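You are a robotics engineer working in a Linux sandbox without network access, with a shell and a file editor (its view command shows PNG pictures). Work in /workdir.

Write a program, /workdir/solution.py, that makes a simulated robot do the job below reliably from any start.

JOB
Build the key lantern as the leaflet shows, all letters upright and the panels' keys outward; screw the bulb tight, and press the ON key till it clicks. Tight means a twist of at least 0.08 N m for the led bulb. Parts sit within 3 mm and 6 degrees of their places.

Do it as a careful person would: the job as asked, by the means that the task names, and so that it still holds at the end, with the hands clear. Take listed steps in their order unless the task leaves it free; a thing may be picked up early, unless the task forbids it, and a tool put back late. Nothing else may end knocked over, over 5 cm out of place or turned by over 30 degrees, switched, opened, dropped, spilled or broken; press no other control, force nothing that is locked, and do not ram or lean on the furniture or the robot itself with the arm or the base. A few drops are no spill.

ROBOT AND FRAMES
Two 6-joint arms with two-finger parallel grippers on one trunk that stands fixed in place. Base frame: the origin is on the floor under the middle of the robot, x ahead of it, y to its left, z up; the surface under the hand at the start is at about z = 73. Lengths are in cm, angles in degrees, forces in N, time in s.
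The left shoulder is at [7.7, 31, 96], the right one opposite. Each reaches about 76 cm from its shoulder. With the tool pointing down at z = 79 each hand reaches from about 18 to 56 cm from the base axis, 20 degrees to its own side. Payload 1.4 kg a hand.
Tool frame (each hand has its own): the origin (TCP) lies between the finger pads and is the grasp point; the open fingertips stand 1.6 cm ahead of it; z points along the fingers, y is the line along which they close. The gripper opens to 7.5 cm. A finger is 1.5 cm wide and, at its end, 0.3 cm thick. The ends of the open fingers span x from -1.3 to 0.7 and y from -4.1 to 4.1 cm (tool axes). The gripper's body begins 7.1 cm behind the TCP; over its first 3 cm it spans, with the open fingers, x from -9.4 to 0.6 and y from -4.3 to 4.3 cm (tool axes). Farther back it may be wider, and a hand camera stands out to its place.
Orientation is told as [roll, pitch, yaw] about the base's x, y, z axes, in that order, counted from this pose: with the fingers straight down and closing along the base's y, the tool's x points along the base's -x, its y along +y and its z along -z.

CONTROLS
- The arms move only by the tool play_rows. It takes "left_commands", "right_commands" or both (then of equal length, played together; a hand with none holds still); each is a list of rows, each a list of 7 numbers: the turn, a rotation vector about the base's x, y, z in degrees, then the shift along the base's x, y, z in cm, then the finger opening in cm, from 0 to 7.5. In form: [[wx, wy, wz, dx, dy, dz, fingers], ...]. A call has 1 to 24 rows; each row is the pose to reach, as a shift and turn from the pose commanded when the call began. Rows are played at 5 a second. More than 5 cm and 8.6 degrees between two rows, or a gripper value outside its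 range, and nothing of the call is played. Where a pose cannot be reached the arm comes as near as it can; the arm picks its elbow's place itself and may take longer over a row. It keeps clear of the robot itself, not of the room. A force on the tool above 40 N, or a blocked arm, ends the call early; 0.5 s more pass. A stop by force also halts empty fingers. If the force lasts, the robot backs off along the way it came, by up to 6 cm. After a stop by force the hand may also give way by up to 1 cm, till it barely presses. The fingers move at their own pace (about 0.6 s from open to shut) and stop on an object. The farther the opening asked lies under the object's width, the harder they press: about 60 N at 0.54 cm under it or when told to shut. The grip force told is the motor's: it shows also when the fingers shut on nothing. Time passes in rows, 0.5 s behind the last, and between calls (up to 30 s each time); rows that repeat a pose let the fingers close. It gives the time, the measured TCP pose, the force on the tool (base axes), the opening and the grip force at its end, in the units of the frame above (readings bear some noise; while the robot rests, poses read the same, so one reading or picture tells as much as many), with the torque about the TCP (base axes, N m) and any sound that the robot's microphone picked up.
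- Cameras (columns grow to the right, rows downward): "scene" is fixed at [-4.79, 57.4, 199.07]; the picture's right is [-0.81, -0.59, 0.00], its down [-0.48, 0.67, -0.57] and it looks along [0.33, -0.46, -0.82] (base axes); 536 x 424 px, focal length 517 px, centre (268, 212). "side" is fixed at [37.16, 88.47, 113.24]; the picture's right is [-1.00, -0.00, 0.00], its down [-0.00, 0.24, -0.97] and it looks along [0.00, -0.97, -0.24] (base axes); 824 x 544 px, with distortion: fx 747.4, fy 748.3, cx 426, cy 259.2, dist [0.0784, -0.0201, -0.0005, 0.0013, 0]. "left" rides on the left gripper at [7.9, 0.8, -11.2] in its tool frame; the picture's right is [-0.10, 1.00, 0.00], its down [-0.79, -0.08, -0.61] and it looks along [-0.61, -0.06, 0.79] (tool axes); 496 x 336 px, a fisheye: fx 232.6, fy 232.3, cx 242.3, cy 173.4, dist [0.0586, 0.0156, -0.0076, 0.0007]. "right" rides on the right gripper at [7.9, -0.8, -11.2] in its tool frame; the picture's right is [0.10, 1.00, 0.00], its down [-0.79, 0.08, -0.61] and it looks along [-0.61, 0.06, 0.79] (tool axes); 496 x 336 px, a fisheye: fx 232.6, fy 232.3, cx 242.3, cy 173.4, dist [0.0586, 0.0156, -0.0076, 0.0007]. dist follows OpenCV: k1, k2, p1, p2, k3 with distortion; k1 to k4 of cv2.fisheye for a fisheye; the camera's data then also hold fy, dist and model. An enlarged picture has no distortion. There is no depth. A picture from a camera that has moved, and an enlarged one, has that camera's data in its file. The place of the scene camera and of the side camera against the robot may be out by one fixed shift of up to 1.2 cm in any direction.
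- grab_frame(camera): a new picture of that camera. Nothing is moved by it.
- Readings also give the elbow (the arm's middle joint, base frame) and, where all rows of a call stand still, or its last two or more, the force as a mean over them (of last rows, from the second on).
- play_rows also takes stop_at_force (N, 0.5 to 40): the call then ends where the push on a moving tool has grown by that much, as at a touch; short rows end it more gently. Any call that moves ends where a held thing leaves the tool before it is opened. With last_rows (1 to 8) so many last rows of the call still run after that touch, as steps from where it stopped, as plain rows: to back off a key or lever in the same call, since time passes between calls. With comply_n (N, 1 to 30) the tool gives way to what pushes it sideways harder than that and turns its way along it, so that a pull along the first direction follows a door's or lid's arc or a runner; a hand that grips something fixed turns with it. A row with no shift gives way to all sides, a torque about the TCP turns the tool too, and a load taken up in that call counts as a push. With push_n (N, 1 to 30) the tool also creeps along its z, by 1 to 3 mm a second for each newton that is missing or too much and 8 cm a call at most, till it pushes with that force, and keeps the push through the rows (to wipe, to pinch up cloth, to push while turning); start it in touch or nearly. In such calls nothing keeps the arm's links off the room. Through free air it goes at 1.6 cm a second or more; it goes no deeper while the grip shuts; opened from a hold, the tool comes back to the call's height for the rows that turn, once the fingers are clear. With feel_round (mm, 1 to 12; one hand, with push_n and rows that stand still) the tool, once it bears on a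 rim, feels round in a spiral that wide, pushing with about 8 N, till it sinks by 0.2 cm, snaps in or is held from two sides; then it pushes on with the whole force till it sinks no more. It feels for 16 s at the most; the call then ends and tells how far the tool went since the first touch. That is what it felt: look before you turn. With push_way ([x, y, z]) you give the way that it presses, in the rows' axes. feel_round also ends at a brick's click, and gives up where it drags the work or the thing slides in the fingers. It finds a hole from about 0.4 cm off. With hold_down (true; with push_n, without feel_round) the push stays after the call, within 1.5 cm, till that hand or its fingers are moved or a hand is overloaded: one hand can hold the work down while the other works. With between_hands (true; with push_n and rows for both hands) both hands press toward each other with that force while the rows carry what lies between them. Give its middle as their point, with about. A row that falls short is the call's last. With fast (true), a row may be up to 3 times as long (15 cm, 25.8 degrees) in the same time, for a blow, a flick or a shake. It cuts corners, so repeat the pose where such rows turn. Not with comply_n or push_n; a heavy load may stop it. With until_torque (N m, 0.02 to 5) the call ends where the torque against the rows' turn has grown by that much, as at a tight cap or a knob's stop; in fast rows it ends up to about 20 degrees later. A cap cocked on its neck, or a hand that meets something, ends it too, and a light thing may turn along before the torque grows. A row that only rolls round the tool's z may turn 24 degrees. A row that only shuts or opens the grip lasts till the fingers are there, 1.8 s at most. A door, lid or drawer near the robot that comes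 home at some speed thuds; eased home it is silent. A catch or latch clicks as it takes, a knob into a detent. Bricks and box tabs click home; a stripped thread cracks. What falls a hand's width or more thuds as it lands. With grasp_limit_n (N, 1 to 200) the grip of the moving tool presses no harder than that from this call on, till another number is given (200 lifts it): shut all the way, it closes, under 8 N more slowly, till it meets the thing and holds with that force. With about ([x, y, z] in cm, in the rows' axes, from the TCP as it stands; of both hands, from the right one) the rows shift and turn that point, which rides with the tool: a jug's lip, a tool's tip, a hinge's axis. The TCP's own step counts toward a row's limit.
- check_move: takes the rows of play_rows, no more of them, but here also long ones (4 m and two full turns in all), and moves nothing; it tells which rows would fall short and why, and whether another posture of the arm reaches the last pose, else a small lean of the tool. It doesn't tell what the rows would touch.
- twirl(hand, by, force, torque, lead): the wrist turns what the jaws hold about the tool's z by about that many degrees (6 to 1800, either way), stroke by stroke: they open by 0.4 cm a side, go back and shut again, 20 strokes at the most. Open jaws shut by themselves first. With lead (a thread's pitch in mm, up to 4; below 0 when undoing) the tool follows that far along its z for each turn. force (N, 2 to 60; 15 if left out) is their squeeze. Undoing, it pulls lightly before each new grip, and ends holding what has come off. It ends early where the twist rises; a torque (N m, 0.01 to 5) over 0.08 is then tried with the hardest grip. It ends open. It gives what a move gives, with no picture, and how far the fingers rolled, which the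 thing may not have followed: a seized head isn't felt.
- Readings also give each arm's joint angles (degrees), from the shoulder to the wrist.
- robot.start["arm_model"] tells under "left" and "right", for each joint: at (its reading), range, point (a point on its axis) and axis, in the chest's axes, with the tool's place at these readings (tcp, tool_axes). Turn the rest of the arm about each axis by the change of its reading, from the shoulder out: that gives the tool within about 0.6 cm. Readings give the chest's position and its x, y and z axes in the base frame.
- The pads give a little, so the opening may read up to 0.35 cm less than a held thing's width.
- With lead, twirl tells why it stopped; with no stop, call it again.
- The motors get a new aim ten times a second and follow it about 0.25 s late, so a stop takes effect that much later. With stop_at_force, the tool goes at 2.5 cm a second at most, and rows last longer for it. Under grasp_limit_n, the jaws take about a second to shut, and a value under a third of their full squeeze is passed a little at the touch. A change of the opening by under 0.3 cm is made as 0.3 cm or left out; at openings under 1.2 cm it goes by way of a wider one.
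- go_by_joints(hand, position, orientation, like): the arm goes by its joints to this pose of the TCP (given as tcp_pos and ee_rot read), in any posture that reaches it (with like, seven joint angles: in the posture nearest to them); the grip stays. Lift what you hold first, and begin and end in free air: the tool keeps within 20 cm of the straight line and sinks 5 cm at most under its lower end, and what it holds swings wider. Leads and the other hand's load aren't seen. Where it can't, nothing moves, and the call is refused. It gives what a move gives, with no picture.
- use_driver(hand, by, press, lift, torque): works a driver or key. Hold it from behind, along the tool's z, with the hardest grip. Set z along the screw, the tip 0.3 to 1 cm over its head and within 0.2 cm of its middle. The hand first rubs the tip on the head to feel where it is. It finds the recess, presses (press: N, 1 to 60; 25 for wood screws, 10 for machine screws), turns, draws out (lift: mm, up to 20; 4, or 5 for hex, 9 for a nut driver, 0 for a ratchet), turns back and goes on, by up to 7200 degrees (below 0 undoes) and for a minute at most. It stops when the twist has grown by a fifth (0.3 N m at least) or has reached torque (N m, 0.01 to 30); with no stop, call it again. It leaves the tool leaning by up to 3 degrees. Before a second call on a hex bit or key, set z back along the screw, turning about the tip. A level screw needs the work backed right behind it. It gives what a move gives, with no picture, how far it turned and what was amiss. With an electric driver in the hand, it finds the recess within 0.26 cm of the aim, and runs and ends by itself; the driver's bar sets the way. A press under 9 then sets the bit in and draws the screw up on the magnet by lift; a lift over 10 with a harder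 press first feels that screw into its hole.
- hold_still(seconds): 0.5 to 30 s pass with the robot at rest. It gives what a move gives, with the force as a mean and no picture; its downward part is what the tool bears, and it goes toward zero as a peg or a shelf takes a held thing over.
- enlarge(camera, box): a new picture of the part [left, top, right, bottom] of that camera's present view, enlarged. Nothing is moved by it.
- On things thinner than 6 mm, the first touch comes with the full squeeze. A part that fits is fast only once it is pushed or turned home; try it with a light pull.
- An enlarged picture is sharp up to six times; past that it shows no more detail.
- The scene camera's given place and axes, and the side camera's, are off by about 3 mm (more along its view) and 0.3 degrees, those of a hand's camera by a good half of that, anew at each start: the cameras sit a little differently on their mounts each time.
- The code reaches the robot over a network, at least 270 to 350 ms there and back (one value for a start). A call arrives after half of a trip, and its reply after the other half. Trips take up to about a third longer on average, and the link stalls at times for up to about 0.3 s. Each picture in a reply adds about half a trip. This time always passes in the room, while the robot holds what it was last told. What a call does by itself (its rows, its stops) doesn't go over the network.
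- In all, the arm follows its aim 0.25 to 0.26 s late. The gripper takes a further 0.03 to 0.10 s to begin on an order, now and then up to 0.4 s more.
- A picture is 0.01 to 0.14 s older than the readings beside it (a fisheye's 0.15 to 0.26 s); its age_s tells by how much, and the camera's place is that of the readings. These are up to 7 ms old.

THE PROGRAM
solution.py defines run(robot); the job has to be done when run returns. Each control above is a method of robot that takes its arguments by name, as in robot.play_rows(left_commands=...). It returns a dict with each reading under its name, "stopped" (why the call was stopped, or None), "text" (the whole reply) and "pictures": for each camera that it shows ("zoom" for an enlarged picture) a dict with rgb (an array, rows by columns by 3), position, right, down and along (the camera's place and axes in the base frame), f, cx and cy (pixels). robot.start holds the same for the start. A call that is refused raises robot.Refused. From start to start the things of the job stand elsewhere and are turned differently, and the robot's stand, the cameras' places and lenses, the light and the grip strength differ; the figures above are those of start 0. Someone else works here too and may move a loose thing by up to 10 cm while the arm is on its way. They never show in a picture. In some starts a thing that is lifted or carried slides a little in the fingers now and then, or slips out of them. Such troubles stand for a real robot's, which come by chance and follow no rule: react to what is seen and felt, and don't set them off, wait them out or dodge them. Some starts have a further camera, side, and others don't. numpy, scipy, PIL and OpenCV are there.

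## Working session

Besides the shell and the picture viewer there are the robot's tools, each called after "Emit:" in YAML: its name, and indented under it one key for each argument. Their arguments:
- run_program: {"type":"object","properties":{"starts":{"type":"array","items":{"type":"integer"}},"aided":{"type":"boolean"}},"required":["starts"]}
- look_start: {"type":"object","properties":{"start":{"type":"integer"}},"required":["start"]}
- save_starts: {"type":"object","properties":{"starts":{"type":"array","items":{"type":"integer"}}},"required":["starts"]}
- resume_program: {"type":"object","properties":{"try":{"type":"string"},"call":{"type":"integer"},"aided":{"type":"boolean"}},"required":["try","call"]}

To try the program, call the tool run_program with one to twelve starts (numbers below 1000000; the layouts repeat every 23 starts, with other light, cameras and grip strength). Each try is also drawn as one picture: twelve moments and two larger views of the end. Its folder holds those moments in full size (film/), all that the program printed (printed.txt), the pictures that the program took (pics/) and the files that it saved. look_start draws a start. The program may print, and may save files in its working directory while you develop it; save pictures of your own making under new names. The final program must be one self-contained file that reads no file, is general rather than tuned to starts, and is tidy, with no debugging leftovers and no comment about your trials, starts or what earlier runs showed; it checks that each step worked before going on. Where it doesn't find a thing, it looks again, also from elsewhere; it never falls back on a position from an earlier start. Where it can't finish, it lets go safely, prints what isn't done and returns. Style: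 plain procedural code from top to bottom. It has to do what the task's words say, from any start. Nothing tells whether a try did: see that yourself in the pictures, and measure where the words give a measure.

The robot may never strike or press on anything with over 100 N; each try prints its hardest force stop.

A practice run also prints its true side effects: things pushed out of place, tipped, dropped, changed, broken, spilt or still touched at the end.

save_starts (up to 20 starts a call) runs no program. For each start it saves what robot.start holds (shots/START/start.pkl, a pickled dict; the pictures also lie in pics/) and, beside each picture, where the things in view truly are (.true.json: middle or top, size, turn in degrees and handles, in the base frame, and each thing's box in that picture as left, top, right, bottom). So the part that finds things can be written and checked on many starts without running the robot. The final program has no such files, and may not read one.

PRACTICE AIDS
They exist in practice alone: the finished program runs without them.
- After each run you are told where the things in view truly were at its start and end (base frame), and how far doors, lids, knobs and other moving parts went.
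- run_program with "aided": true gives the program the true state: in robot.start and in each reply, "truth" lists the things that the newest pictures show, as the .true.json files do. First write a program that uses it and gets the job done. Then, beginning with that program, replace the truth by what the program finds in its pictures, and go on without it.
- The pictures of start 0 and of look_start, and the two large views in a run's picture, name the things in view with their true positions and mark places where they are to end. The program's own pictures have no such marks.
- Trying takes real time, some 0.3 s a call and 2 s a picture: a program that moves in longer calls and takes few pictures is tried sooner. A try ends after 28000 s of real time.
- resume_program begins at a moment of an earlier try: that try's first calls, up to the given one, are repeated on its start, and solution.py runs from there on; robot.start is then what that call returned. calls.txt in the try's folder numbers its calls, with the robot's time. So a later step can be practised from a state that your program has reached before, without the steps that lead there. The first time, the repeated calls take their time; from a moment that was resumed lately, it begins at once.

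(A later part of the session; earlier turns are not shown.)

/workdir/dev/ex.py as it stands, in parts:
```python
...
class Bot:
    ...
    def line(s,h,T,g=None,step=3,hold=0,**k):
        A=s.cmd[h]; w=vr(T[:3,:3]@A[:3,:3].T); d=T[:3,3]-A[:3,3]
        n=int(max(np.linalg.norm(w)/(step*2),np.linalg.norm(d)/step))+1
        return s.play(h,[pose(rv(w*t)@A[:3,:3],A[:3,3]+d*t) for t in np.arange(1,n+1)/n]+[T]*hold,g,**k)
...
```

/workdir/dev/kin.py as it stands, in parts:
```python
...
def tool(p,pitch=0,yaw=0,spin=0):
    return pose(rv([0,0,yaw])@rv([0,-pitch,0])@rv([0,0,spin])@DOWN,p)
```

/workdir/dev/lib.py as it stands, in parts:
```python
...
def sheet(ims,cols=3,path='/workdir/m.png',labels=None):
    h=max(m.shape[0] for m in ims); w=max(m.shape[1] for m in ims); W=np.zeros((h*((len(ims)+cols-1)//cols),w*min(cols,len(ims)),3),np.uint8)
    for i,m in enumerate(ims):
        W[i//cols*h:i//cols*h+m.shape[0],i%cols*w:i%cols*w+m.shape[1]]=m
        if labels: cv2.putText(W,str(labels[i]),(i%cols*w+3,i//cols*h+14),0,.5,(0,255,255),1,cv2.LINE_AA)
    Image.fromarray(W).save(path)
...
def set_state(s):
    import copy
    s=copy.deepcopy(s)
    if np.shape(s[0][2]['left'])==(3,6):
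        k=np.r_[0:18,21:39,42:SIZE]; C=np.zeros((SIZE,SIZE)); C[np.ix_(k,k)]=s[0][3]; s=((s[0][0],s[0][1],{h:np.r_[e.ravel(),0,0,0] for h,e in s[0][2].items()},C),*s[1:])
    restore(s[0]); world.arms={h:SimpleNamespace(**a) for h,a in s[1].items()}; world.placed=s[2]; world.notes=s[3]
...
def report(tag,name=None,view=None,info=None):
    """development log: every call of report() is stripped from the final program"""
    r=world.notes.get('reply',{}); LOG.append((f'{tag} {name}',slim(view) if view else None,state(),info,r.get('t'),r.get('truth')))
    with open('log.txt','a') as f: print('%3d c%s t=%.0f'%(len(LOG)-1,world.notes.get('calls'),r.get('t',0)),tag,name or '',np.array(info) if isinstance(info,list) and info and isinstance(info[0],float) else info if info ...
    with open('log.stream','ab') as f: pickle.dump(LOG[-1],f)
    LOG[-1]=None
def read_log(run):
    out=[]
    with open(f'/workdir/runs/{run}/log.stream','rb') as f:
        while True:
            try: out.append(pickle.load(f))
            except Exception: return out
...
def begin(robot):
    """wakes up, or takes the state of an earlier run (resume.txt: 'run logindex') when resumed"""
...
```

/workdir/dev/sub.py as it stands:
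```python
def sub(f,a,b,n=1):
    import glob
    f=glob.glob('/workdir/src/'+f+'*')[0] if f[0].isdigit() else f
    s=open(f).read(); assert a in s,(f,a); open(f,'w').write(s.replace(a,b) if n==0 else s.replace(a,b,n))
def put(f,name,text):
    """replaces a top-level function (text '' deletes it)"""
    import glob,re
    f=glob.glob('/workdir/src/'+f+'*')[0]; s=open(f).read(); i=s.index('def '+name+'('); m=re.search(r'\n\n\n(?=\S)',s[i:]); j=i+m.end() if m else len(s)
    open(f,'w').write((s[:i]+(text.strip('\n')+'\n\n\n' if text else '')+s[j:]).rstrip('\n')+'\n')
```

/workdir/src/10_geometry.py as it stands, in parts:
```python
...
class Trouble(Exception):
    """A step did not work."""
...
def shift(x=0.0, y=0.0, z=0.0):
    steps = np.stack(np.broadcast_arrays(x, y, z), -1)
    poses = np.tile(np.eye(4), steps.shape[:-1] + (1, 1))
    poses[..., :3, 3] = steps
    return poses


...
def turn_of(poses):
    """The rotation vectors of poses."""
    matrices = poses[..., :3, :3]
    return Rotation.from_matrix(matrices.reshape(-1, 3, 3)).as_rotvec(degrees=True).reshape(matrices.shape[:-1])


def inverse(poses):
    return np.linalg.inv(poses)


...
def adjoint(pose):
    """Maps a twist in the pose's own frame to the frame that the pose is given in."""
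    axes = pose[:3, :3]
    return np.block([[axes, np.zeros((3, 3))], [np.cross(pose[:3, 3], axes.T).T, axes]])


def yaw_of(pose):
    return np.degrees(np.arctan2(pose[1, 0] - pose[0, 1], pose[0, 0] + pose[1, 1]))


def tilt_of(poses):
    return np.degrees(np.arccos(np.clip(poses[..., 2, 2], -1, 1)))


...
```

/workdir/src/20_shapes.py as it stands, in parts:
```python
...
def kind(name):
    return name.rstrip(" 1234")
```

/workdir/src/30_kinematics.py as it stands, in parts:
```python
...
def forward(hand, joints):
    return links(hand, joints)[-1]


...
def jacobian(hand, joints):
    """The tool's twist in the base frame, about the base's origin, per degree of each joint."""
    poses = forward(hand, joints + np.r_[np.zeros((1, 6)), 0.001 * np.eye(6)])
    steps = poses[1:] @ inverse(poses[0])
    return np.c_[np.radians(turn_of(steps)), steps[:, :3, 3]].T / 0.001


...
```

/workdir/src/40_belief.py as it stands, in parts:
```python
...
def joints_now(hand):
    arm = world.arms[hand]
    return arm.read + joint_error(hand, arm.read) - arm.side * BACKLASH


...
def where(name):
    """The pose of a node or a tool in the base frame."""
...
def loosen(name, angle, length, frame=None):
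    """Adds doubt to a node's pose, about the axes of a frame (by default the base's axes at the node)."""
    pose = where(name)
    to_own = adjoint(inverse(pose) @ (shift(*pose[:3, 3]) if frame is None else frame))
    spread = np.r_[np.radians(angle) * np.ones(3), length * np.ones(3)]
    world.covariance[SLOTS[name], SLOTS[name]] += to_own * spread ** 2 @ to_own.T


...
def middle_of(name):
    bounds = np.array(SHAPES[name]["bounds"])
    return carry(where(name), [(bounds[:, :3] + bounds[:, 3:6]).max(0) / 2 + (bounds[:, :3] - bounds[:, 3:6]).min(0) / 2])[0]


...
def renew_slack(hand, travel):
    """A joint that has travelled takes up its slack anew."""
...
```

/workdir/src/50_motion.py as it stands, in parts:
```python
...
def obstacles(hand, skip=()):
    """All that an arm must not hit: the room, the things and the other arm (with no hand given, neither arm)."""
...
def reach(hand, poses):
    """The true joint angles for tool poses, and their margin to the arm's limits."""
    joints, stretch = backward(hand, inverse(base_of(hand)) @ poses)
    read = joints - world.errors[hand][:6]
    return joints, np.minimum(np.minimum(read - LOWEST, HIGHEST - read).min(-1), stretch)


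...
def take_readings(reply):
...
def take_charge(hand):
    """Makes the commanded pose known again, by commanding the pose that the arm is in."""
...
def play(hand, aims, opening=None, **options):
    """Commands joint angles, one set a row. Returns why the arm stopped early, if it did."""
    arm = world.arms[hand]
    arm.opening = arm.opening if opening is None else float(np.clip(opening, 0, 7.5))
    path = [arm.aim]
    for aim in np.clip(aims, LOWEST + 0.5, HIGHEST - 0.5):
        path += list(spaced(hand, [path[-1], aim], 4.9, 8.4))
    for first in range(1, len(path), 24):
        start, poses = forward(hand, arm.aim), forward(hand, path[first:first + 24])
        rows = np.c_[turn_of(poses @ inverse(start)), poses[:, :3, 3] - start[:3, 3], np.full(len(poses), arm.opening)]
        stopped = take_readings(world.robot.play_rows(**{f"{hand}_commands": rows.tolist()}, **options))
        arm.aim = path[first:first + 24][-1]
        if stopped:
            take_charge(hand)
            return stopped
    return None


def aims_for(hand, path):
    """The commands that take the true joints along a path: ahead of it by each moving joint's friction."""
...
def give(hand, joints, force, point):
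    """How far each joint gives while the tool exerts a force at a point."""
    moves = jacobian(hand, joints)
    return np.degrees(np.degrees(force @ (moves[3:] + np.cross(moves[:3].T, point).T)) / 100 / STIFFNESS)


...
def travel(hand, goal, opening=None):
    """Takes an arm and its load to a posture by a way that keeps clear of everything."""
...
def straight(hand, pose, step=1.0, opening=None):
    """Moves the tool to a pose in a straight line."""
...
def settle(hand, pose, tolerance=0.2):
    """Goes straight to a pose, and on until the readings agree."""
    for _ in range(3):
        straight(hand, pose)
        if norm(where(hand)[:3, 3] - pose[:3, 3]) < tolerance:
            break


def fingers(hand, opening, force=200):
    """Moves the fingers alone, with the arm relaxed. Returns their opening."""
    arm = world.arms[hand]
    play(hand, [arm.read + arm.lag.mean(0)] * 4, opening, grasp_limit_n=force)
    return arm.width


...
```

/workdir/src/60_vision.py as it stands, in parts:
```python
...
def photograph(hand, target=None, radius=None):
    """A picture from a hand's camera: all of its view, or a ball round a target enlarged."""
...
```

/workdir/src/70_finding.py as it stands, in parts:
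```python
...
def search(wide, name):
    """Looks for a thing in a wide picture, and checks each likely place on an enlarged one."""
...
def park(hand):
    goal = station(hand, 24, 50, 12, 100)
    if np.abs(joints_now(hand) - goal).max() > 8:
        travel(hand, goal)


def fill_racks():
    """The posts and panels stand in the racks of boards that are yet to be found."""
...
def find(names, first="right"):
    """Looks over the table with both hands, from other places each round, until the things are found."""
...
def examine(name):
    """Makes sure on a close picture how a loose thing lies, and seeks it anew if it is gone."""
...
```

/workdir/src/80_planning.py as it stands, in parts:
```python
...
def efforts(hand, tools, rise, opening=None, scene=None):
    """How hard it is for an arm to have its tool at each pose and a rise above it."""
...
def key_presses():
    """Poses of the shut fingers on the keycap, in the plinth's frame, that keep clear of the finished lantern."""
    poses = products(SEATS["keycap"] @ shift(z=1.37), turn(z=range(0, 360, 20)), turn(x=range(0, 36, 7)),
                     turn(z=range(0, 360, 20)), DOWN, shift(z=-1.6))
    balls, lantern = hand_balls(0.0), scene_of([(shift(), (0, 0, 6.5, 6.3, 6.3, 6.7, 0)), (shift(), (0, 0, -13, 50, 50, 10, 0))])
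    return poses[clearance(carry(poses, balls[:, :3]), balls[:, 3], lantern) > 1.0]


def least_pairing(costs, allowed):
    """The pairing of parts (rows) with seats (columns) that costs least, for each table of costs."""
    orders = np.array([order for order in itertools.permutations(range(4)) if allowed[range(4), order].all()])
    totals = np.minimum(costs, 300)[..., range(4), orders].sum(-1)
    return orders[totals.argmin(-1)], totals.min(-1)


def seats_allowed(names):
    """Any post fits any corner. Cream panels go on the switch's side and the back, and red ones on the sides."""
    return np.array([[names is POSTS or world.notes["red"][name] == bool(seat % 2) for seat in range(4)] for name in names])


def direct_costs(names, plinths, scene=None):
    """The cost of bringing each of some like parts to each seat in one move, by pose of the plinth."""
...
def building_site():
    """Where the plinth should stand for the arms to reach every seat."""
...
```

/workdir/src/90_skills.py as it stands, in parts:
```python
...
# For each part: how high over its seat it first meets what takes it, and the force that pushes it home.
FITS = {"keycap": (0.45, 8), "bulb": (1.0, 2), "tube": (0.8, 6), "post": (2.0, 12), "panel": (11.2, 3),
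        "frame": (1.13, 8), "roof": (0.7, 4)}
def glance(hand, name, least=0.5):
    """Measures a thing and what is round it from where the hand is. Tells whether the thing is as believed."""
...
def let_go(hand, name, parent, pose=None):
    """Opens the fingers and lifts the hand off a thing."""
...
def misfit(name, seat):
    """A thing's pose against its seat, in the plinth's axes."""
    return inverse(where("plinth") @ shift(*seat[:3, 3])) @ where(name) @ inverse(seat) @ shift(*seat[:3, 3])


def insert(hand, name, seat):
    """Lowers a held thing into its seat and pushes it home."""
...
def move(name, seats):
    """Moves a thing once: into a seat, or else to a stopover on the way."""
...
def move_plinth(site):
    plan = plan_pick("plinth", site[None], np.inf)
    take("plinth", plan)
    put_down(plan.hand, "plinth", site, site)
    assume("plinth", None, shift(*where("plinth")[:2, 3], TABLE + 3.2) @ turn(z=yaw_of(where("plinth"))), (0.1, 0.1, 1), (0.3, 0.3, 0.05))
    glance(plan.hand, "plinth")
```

```bash
cd /workdir; python - <<'EOF'
import sys,re; sys.path.insert(0,'dev')
from lib import *
L=read_log('023_start0')
T=[l for l in open('runs/023_start0/texts.txt') if 'play_rows' in l]
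for e,l in zip(L,T):
    set_state(e[2]); a=world.arms['right']
    F=np.array(eval(re.search(r'right_mean force: (\[.*?\])',l)[1])); M=np.array(eval(re.search(r'right_torque: (\[.*?\])',l)[1]))
    P=forward('right',a.read); J=adjoint(shift(*-P[:3,3]))@jacobian('right',a.read)*180/np.pi
    tau=-(J[:3].T@M+J[3:].T@F/100)
    d=a.aim-a.read
    print(F,'tau',tau,'defl',d,'K',tau/np.radians(d),'tcp off',forward('right',a.aim)[:3,3]-P[:3,3])
EOF
```

```text
[ 0.   -0.8   3.09] tau [ 0.3   1.31  0.73  0.23 -0.31  0.07] defl [ 0.02  1.14 -0.16  3.8  -1.44  0.31] K [ 846.26   65.48 -262.35    3.43   12.36   12.23] tcp off [-1.55 -0.59 -1.51]
[ 2.11 -1.33  2.81] tau [ 0.99  1.46  1.22  0.53 -0.55  0.07] defl [ 0.54  2.24  0.75  5.91 -2.77 -0.12] K [104.93  37.3   93.49   5.15  11.28 -34.52] tcp off [-3.44 -1.05 -3.05]
[ 3.86 -1.82  5.7 ] tau [ 1.61  2.98  2.53  1.11 -0.88  0.02] defl [ 0.48  3.51  1.62  8.13 -4.41  0.13] K [193.11  48.64  89.63   7.81  11.49   7.12] tcp off [-5.27 -1.88 -4.56]
[ 3.52 -1.02  9.13] tau [ 1.2   4.53  3.57  1.46 -0.95  0.01] defl [ 0.51  4.63  2.72 10.25 -5.97 -0.36] K [133.74  55.99  75.03   8.15   9.08  -2.18] tcp off [-7.28 -2.82 -5.85]
[ 5.34  0.11 14.69] tau [ 1.16  7.29  5.92  2.39 -1.04 -0.11] defl [ 0.06  0.04  0.02  0.05 -0.18  0.02] K [ 1085.52  9956.38 20985.79  2978.3    328.66  -409.28] tcp off [-0.08  0.07 -0.06]
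```

```bash
cd /workdir; cat runs/023_start0/log.txt; echo "023_start0 4" > resume.txt; cat > solution.py <<'EOF'
import sys,os; sys.path.insert(0,'/workdir/dev')
import lib
from lib import *
import traceback
def run(robot):
    resumed=begin(robot); t=time.process_time()
    try:
        name,hand,seat='keycap','right',SEATS['keycap'][0]
        let_go(hand,name,'plinth'); glance(hand,name); m=misfit(name,seat); print(m[:3,3],turn_of(m))
        tools=where('plinth')@key_presses(); c=efforts(hand,tools,3)+tilt_of(tools@DOWN); tool=tools[c.argmin()]; print(c.min(),tilt_of(tool@DOWN))
        travel(hand,reach(hand,shift(z=2.5)@tool)[0],0)
        glance(hand,name); settle(hand,shift(z=.5)@tool)
        straight(hand,shift(z=-.1)@tool,.3)
        for F in (1,2,3,4.5,6,8,11,15,0,0,5,9,0):
            q=reach(hand,shift(z=-.1 if F else .5)@tool)[0]
            play(hand,aims_for(hand,[q]*5)+give(hand,q,np.array([0,0,-F]),tool[:3,3]))
            r=world.notes['reply']
            renew_slack(hand, np.full(6, 6)); loosen(name,0,(0,0,.15)); glance(hand,name); m=misfit(name,seat)
            print(F,m[:3,3],(where(hand)-tool)[:3,3],r['right_force'],r.get('heard'),'heard' in r['text'])
        print(list(r))
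    except Exception: traceback.print_exc(file=sys.stdout)
EOF
```

```text
  0 c79 t=140 glance keycap True
  1 c81 t=142 glance keycap True
  2 c83 t=145 glance keycap True
  3 c85 t=147 glance keycap True
  4 c88 t=151 glance keycap True
```

Emit:
resume_program:
  try: "runs/023_start0"
  call: 88

```text
start 0: the program ran to its end; ended at 197 s after 33 calls; force stops 0; side effects: none; picture: runs/024_start0/film.png
truly, at the start (base frame, cm): lantern plinth middle [46.4, -10.2, 75.7], turned -80.0 degrees; frosted tube middle [57.2, 3.9, 77.9], turned 136.0 degrees; corner post middle [61.0, -36.8, 81.1], turned 82.0 degrees; corner post middle [60.2, -42.3, 81.1], turned -8.0 degrees; corner post middle [59.4, -47.9, 81.1], turned 82.0 degrees; corner post middle [58.6, -53.4, 81.1], turned 172.0 degrees; cream key panel middle [40.1, 20.3, 79.4], turned -92.0 degrees; red key panel middle [45.5, 20.1, 79.4], turned -92.0 degrees; cream key panel middle [56.3, 19.7, 79.4], turned -92.0 degrees; red key panel middle [50.9, 19.9, 79.4], turned -92.0 degrees; top frame middle [44.1, -36.0, 74.5], turned 111.0 degrees; lantern roof middle [43.6, -55.0, 75.5], turned -84.0 degrees; led bulb middle [40.6, 3.5, 75.2], turned -79.0 degrees; red keycap middle [60.5, -33.1, 74.6], turned 11.0 degrees; post board middle [51.2, -43.9, 74.5], turned -98.0 degrees; panel board middle [48.7, 15.0, 74.9], turned -92.0 degrees
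truly, at the end (base frame, cm): lantern plinth middle [41.6, -7.2, 75.7], turned 79.0 degrees; frosted tube middle [57.2, 3.9, 77.9], turned 136.0 degrees; corner post middle [61.0, -36.8, 81.1], turned 82.0 degrees; corner post middle [60.2, -42.3, 81.1], turned -8.0 degrees; corner post middle [59.4, -47.9, 81.1], turned 82.0 degrees; corner post middle [58.6, -53.4, 81.1], turned 172.0 degrees; cream key panel middle [40.1, 20.3, 79.4], turned -92.0 degrees; red key panel middle [45.5, 20.1, 79.4], turned -92.0 degrees; cream key panel middle [56.3, 19.7, 79.4], turned -92.0 degrees; red key panel middle [50.9, 19.9, 79.4], turned -92.0 degrees; top frame middle [44.1, -36.0, 74.5], turned 110.0 degrees; lantern roof middle [43.6, -55.0, 75.5], turned -84.0 degrees; led bulb middle [40.6, 3.5, 75.2], turned -79.0 degrees; red keycap middle [48.4, -8.6, 77.4], turned 78.0 degrees; panel board middle [48.7, 15.0, 74.9], turned -92.0 degrees; lantern leaflet middle [77.5, -18.3, 86.3], turned -89.0 degrees
[-0.09 -0.19 -0.04] [ 0.67  0.33 -0.56]
15.045333267844768 7.092757398662033
1 [-0.1  -0.13 -0.01] [-0.17  0.05 -0.09] [-2.6, -0.3, 1.7] None False
2 [-0.1  -0.13 -0.01] [-0.16  0.04 -0.13] [-2.9, -0.5, 1.5] None False
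3 [-0.1  -0.12 -0.02] [-0.17  0.02 -0.15] [-4.1, -0.6, 2.3] None False
4.5 [-0.09 -0.13 -0.01] [-0.14  0.02 -0.19] [-0.4, -0.9, 5.1] None False
6 [-0.09 -0.13 -0.  ] [-0.14  0.02 -0.16] [-4.1, -0.4, 2.8] None False
8 [-0.09 -0.13 -0.05] [-0.13  0.02 -0.23] [1.8, 0.4, 4.5] None False
11 [-0.1  -0.13 -0.09] [-0.11  0.01 -0.31] [0.7, 0.7, 8.6] None False
15 [-0.1  -0.13 -0.17] [-0.11  0.01 -0.4 ] [-2.5, -0.4, 7.9] None False
0 [-0.09 -0.13 -0.05] [-0.09  0.04  0.43] [-1.1, 0.7, -0.8] None False
0 [-0.09 -0.13 -0.02] [0.28 0.   0.3 ] [3.4, 1.8, -0.2] None False
5 [-0.08 -0.14 -0.1 ] [ 0.16 -0.09 -0.29] [0.1, -1.1, 8.2] None False
9 [-0.08 -0.14 -0.12] [ 0.13 -0.08 -0.24] [-4.4, -1.9, 5.3] None False
0 [-0.08 -0.14 -0.15] [0.49 0.11 1.06] [2.0, 1.0, 0.0] None False
['stopped', 'text', 't', 'left_tcp_pos', 'left_ee_rot', 'left_force', 'left_mean force', 'left_torque', 'left_gripper_width', 'left_grip_force', 'left_joint angles', 'left_elbow', 'right_tcp_pos', 'right_ee_rot', 'right_force', 'right_mean force', 'right_torque', 'right_gripper_width', 'right_grip_force', 'right_joint angles', 'right_elbow', "right joints allow a turn about the tool's z of", 'chest position', 'chest axes', 'stops so far', 'pictures']
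```

```bash
cd /workdir; cat runs/024_start0/log.txt | head -4; echo "024_start0 2" > resume.txt; cat > solution.py <<'EOF'
import sys,os; sys.path.insert(0,'/workdir/dev')
import lib
from lib import *
import traceback
def run(robot):
    resumed=begin(robot); t=time.process_time()
    try:
        name,hand,seat='keycap','right',SEATS['keycap'][0]
        z0=where(hand)
        for F in (3,6,9,12,16,20,25,30):
            take_readings(world.robot.play_rows(right_commands=[[0]*7]*8,push_n=F))
            r=world.notes['reply']
            print(F,(where(hand)-z0)[:3,3],r['right_force'],r.get('right_mean force'),r.get('heard'),r['stopped'],r['text'].split('chest axes')[1][50:])
            if 'heard' in r['text']: break
        photograph(hand,middle_of(name),4)
        take_charge(hand); straight(hand,shift(z=3)@z0)
        photograph(hand,middle_of(name),14)
    except Exception: traceback.print_exc(file=sys.stdout)
EOF
```

```text
  0 c91 t=155 glance keycap True
  1 c93 t=160 glance keycap True
  2 c97 t=165 glance keycap True
  3 c99 t=168 glance keycap True
```

Emit:
resume_program:
  try: "runs/024_start0"
  call: 97

```text
start 0: the program ran to its end; ended at 190 s after 12 calls; force stops 0; side effects: none; picture: runs/025_start0/film.png
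truly, at the start (base frame, cm): lantern plinth middle [46.4, -10.2, 75.7], turned -80.0 degrees; frosted tube middle [57.2, 3.9, 77.9], turned 136.0 degrees; corner post middle [61.0, -36.8, 81.1], turned 82.0 degrees; corner post middle [60.2, -42.3, 81.1], turned -8.0 degrees; corner post middle [59.4, -47.9, 81.1], turned 82.0 degrees; corner post middle [58.6, -53.4, 81.1], turned 172.0 degrees; cream key panel middle [40.1, 20.3, 79.4], turned -92.0 degrees; red key panel middle [45.5, 20.1, 79.4], turned -92.0 degrees; cream key panel middle [56.3, 19.7, 79.4], turned -92.0 degrees; red key panel middle [50.9, 19.9, 79.4], turned -92.0 degrees; top frame middle [44.1, -36.0, 74.5], turned 111.0 degrees; lantern roof middle [43.6, -55.0, 75.5], turned -84.0 degrees; led bulb middle [40.6, 3.5, 75.2], turned -79.0 degrees; red keycap middle [60.5, -33.1, 74.6], turned 11.0 degrees; post board middle [51.2, -43.9, 74.5], turned -98.0 degrees; panel board middle [48.7, 15.0, 74.9], turned -92.0 degrees
truly, at the end (base frame, cm): lantern plinth middle [41.6, -7.2, 75.7], turned 79.0 degrees; frosted tube middle [57.2, 3.9, 77.9], turned 136.0 degrees; corner post middle [61.0, -36.8, 81.1], turned 82.0 degrees; corner post middle [60.2, -42.3, 81.1], turned -8.0 degrees; corner post middle [59.4, -47.9, 81.1], turned 82.0 degrees; corner post middle [58.6, -53.4, 81.1], turned 172.0 degrees; cream key panel middle [40.1, 20.3, 79.4], turned -92.0 degrees; red key panel middle [45.5, 20.1, 79.4], turned -92.0 degrees; cream key panel middle [56.3, 19.7, 79.4], turned -92.0 degrees; red key panel middle [50.9, 19.9, 79.4], turned -92.0 degrees; top frame middle [44.1, -36.0, 74.5], turned 110.0 degrees; lantern roof middle [43.6, -55.0, 75.5], turned -84.0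 degrees; led bulb middle [40.6, 3.5, 75.2], turned -79.0 degrees; red keycap middle [48.4, -8.6, 77.4], turned 78.0 degrees; panel board middle [48.7, 15.0, 74.9], turned -92.0 degrees; lantern leaflet middle [77.5, -18.3, 86.3], turned -89.0 degrees
3 [ 0.1   0.09 -0.04] [-1.9, 0.2, 2.7] [-1.87, -0.61, 2.5] None None 0]]
stops so far: 1
6 [ 0.15  0.15 -0.09] [0.2, -1.1, 7.1] [0.41, -0.46, 5.03] None None 0.0, 1.0]]
stops so far: 1
9 [ 0.14  0.23 -0.16] [1.3, -2.0, 9.3] [0.46, -0.59, 7.86] None None 0.0, 1.0]]
stops so far: 1
12 [ 0.15  0.27 -0.25] [1.7, -1.2, 13.6] [1.45, -1.3, 11.05] None None 0.0, 1.0]]
stops so far: 1
16 [ 0.15  0.29 -0.32] [1.8, -2.1, 16.3] [2.26, -1.51, 14.49] None None 0.0, 1.0]]
stops so far: 1
20 [ 0.17  0.33 -0.42] [2.3, -3.1, 18.2] [1.32, -2.53, 17.26] None None 0.0, 1.0]]
stops so far: 1
25 [ 0.17  0.37 -0.57] [-1.2, -5.5, 22.0] [0.15, -3.89, 20.45] None None 0.0, 1.0]]
stops so far: 1
30 [ 0.23  0.39 -0.71] [-3.2, -6.8, 27.8] [-2.63, -6.43, 26.05] None None 5, -0.0001, 1.0]]
stops so far: 1
```

```bash
cd /workdir; ls runs/025_start0/pics; python - <<'EOF'
import sys,re; sys.path.insert(0,'dev')
from lib import *
A=read_log('022_start0'); B=read_log('023_start0'); C=read_log('024_start0')
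ims=[cv2.resize(np.ascontiguousarray(A[39][1]['rgb'][120:300,160:340][::-1,::-1]),(496,496),interpolation=cv2.INTER_CUBIC),A[46][1]['rgb'][::-1,::-1],C[0][1]['rgb'][::-1,::-1],C[2][1]['rgb'][::-1,::-1],C[9][1]['rgb'][::-1,::-1],C[14][1]['rgb'][::-1,::-1]]
ims=[(255*(i/255.)**.6).astype(np.uint8) for i in ims]
sheet(ims,3,labels=['hover','before snap','after snap','F1','F15','end'])
EOF
```

```text
123_zoom.json
123_zoom.png
134_zoom.json
134_zoom.png
138_zoom.json
138_zoom.png
```

View /workdir/m.png

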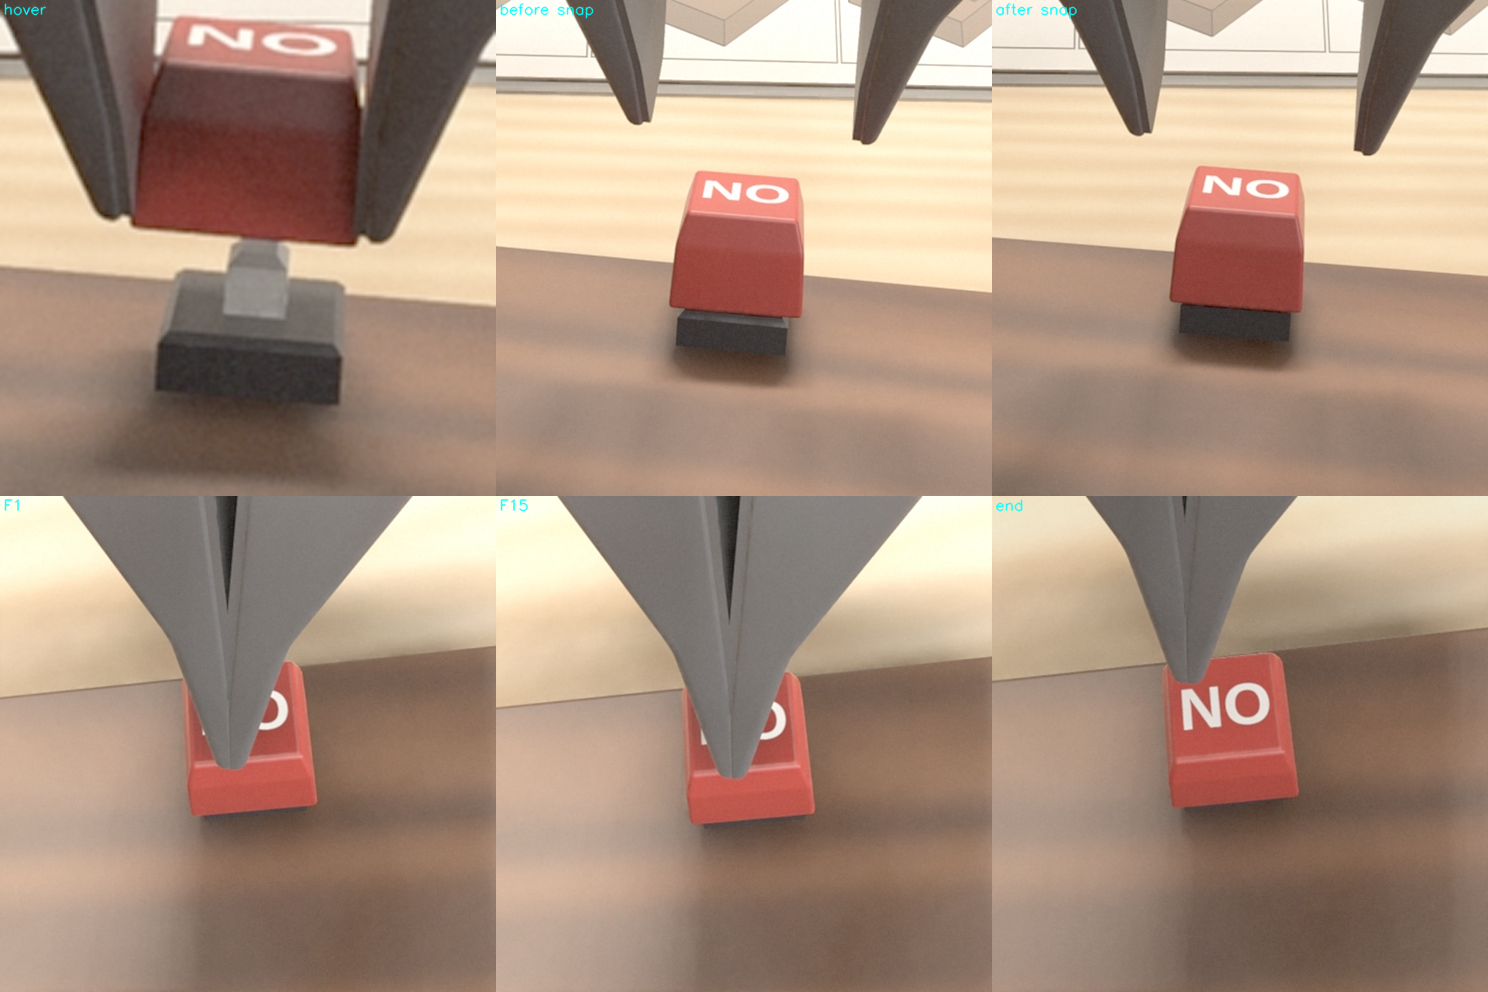

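```bash
cd /workdir
cat >> src/90_skills.py <<'EOF'


def heard(sound):
    return any(sound in line for line in world.notes["reply"]["text"].splitlines() if line.startswith("heard"))


def reach_in(name, tools, opening):
    """Brings the better hand over a part of the lantern, for the easiest of some poses in the plinth's frame."""
    scene = obstacles(None, [name])
    costs = np.array([efforts(hand, where("plinth") @ tools, 3, opening, scene) for hand in HANDS]) + 0.5 * tilt_of(tools @ DOWN)
    side, index = np.unravel_index(costs.argmin(), costs.shape)
    if not np.isfinite(costs.min()):
        raise Trouble(f"no hand reaches the {name}")
    hand = HANDS[side]
    park(OTHER[hand])
    travel(hand, reach(hand, shift(z=3) @ where("plinth") @ tools[index])[0], opening)
    return hand, tools[index]


def press_key():
    """Presses the ON key with shut fingers. Tells whether it clicked."""
    hand, tool = reach_in("keycap", key_presses(), 0.0)
    for height in (1.0, 0.3):
        glance(hand, "keycap")
        settle(hand, shift(z=height) @ where("keycap") @ inverse(SEATS["keycap"][0]) @ tool, 0.1)
    top = where(hand)
    for force in (8, 16, 22, 28):
        take_readings(world.robot.play_rows(**{f"{hand}_commands": [[0] * 7] * 8}, push_n=force))
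        report("pressed", None, None, (force, world.notes["reply"]["text"].split("chest axes")[1][50:], (where(hand) - top)[:3, 3]))
        clicked = heard("snap") or heard("click")
        if clicked:
            break
    take_charge(hand)
    straight(hand, shift(z=3) @ top)
    loosen("keycap", 1.5, 0.1)
    glance(hand, "keycap")
    m = misfit("keycap", SEATS["keycap"][0])
    report("pressed", "keycap", None, [*m[:3, 3], *turn_of(m)])
    return clicked


def screw_bulb():
    """Turns the bulb in its socket until it is tight."""
    tools = SEATS["bulb"] @ DOWN @ shift(z=-0.4)
    hand, tool = reach_in("bulb", tools, 5.0)
    glance(hand, "bulb")
    settle(hand, shift(z=misfit("bulb", SEATS["bulb"][0])[2, 3]) @ where("plinth") @ tool)
    for _ in range(4):
        before = where(hand)
        take_readings(world.robot.twirl(hand=hand, by=400, force=15, torque=0.12, lead=2.0))
        take_charge(hand)
        loosen("bulb", 1.5, 0.2)
        loosen("plinth", (0, 0, 5), (0.3, 0.3, 0))
        renew_slack(hand, np.full(6, 50))
        glance(hand, "bulb")
        m = misfit("bulb", SEATS["bulb"][0])
        report("twirled", "bulb", None, (m[:3, 3], tilt_of(m), (where(hand) - before)[:3, 3], yaw_of(where("plinth")), joints_now(hand)))
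    straight(hand, shift(z=4) @ where(hand))
EOF
python - <<'EOF'
import sys; sys.path.insert(0,'/workdir/dev')
from sub import *
sub('90','"keycap": (0.45, 8)','"keycap": (0.5, 2)')
sub('90','"post": (2.0, 12)','"post": (2.0, 6)')
EOF
cat > solution.py <<'EOF'
import sys,os; sys.path.insert(0,'/workdir/dev')
import lib
from lib import *
import traceback
def inst(n,seats,ex=True):
    for i in range(4):
        if ex: examine(n)
        if move(n,seats): break
    report('done',n)
def run(robot):
    resumed=begin(robot); t=time.process_time()
    try:
        if not resumed:
            fill_racks()
            find([*STANDING,'frame','roof','keycap','tube','bulb'])
            world.notes['red']=dict(zip(PANELS,(False,True,True,False)))
            examine('plinth')
            site=building_site()
            report('start')
            if norm(site-where('plinth'))>.01: move_plinth(site)
            report('plinth done')
            inst('keycap',SEATS['keycap'])
        press_key()
        inst('bulb',SEATS['bulb'])
        screw_bulb()
        report('screwed')
        inst('tube',SEATS['tube'])
        for N in (POSTS,PANELS):
            c=direct_costs(N,where('plinth')[None])[0]; o=least_pairing(c,seats_allowed(N))[0]
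            for n,s in zip(N,o): inst(n,SEATS[kind(n)][[s]],False)
        for n in ('frame','roof'): inst(n,SEATS[n])
        press_key()
    except Exception: traceback.print_exc(file=sys.stdout)
    print('cpu',time.process_time()-t)
EOF
printf "022_start0 48\n022_start3 52\n" > resume.txt
```

```text
(no output)
```

Emit:
resume_program:
  try: "runs/022_start3"
  call: 79
  aided: true

```text
start 3: the program ran to its end; ended at 984 s after 427 calls; force stops 0; side effects: none; picture: runs/026_start3/film.png
truly, at the start (base frame, cm): lantern plinth middle [48.5, -8.3, 75.7], turned 17.0 degrees; frosted tube middle [46.5, 11.3, 77.9], turned -24.0 degrees; corner post middle [56.1, -35.9, 81.1], turned 84.0 degrees; corner post middle [55.5, -41.5, 81.1], turned -6.0 degrees; corner post middle [54.9, -47.0, 81.1], turned 84.0 degrees; corner post middle [54.3, -52.6, 81.1], turned 174.0 degrees; cream key panel middle [37.6, 21.9, 79.4], turned -91.0 degrees; red key panel middle [43.0, 21.9, 79.4], turned -91.0 degrees; cream key panel middle [53.8, 21.7, 79.4], turned -91.0 degrees; red key panel middle [48.4, 21.8, 79.4], turned -91.0 degrees; top frame middle [42.0, -32.3, 74.5], turned 45.0 degrees; lantern roof middle [35.1, -53.0, 75.5], turned 9.0 degrees; led bulb middle [56.1, 36.9, 74.4], turned -99.0 degrees; red keycap middle [57.5, -32.5, 74.6], turned -23.0 degrees; post board middle [46.5, -43.3, 74.5], turned -96.0 degrees; panel board middle [46.3, 16.8, 74.9], turned -91.0 degrees
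truly, at the end (base frame, cm): lantern plinth middle [39.3, -5.5, 75.7], turned 12.0 degrees; frosted tube middle [39.0, -4.0, 80.2], turned 12.0 degrees; corner post middle [44.9, -7.8, 81.3], turned 101.0 degrees; corner post middle [35.1, -9.9, 81.3], turned 12.0 degrees; corner post middle [42.8, 2.0, 81.3], turned -168.0 degrees; corner post middle [33.0, -0.1, 81.3], turned -78.0 degrees; cream key panel middle [37.8, 1.4, 81.7], turned -168.0 degrees; red key panel middle [33.6, -5.1, 81.7], turned -78.0 degrees; cream key panel middle [40.0, -9.4, 81.7], turned 12.0 degrees; red key panel middle [44.4, -2.8, 81.7], turned 102.0 degrees; top frame middle [38.9, -4.0, 88.0], turned -168.0 degrees; lantern roof middle [38.9, -4.0, 89.5], turned 12.0 degrees; led bulb middle [39.0, -4.0, 80.1], turned -150.0 degrees; red keycap middle [40.7, -12.3, 77.4], turned 11.0 degrees; panel board middle [46.4, 16.8, 74.9], turned -91.0 degrees; post board middle [46.5, -43.3, 74.5], turned -96.0 degrees
cpu 41.83372584
```

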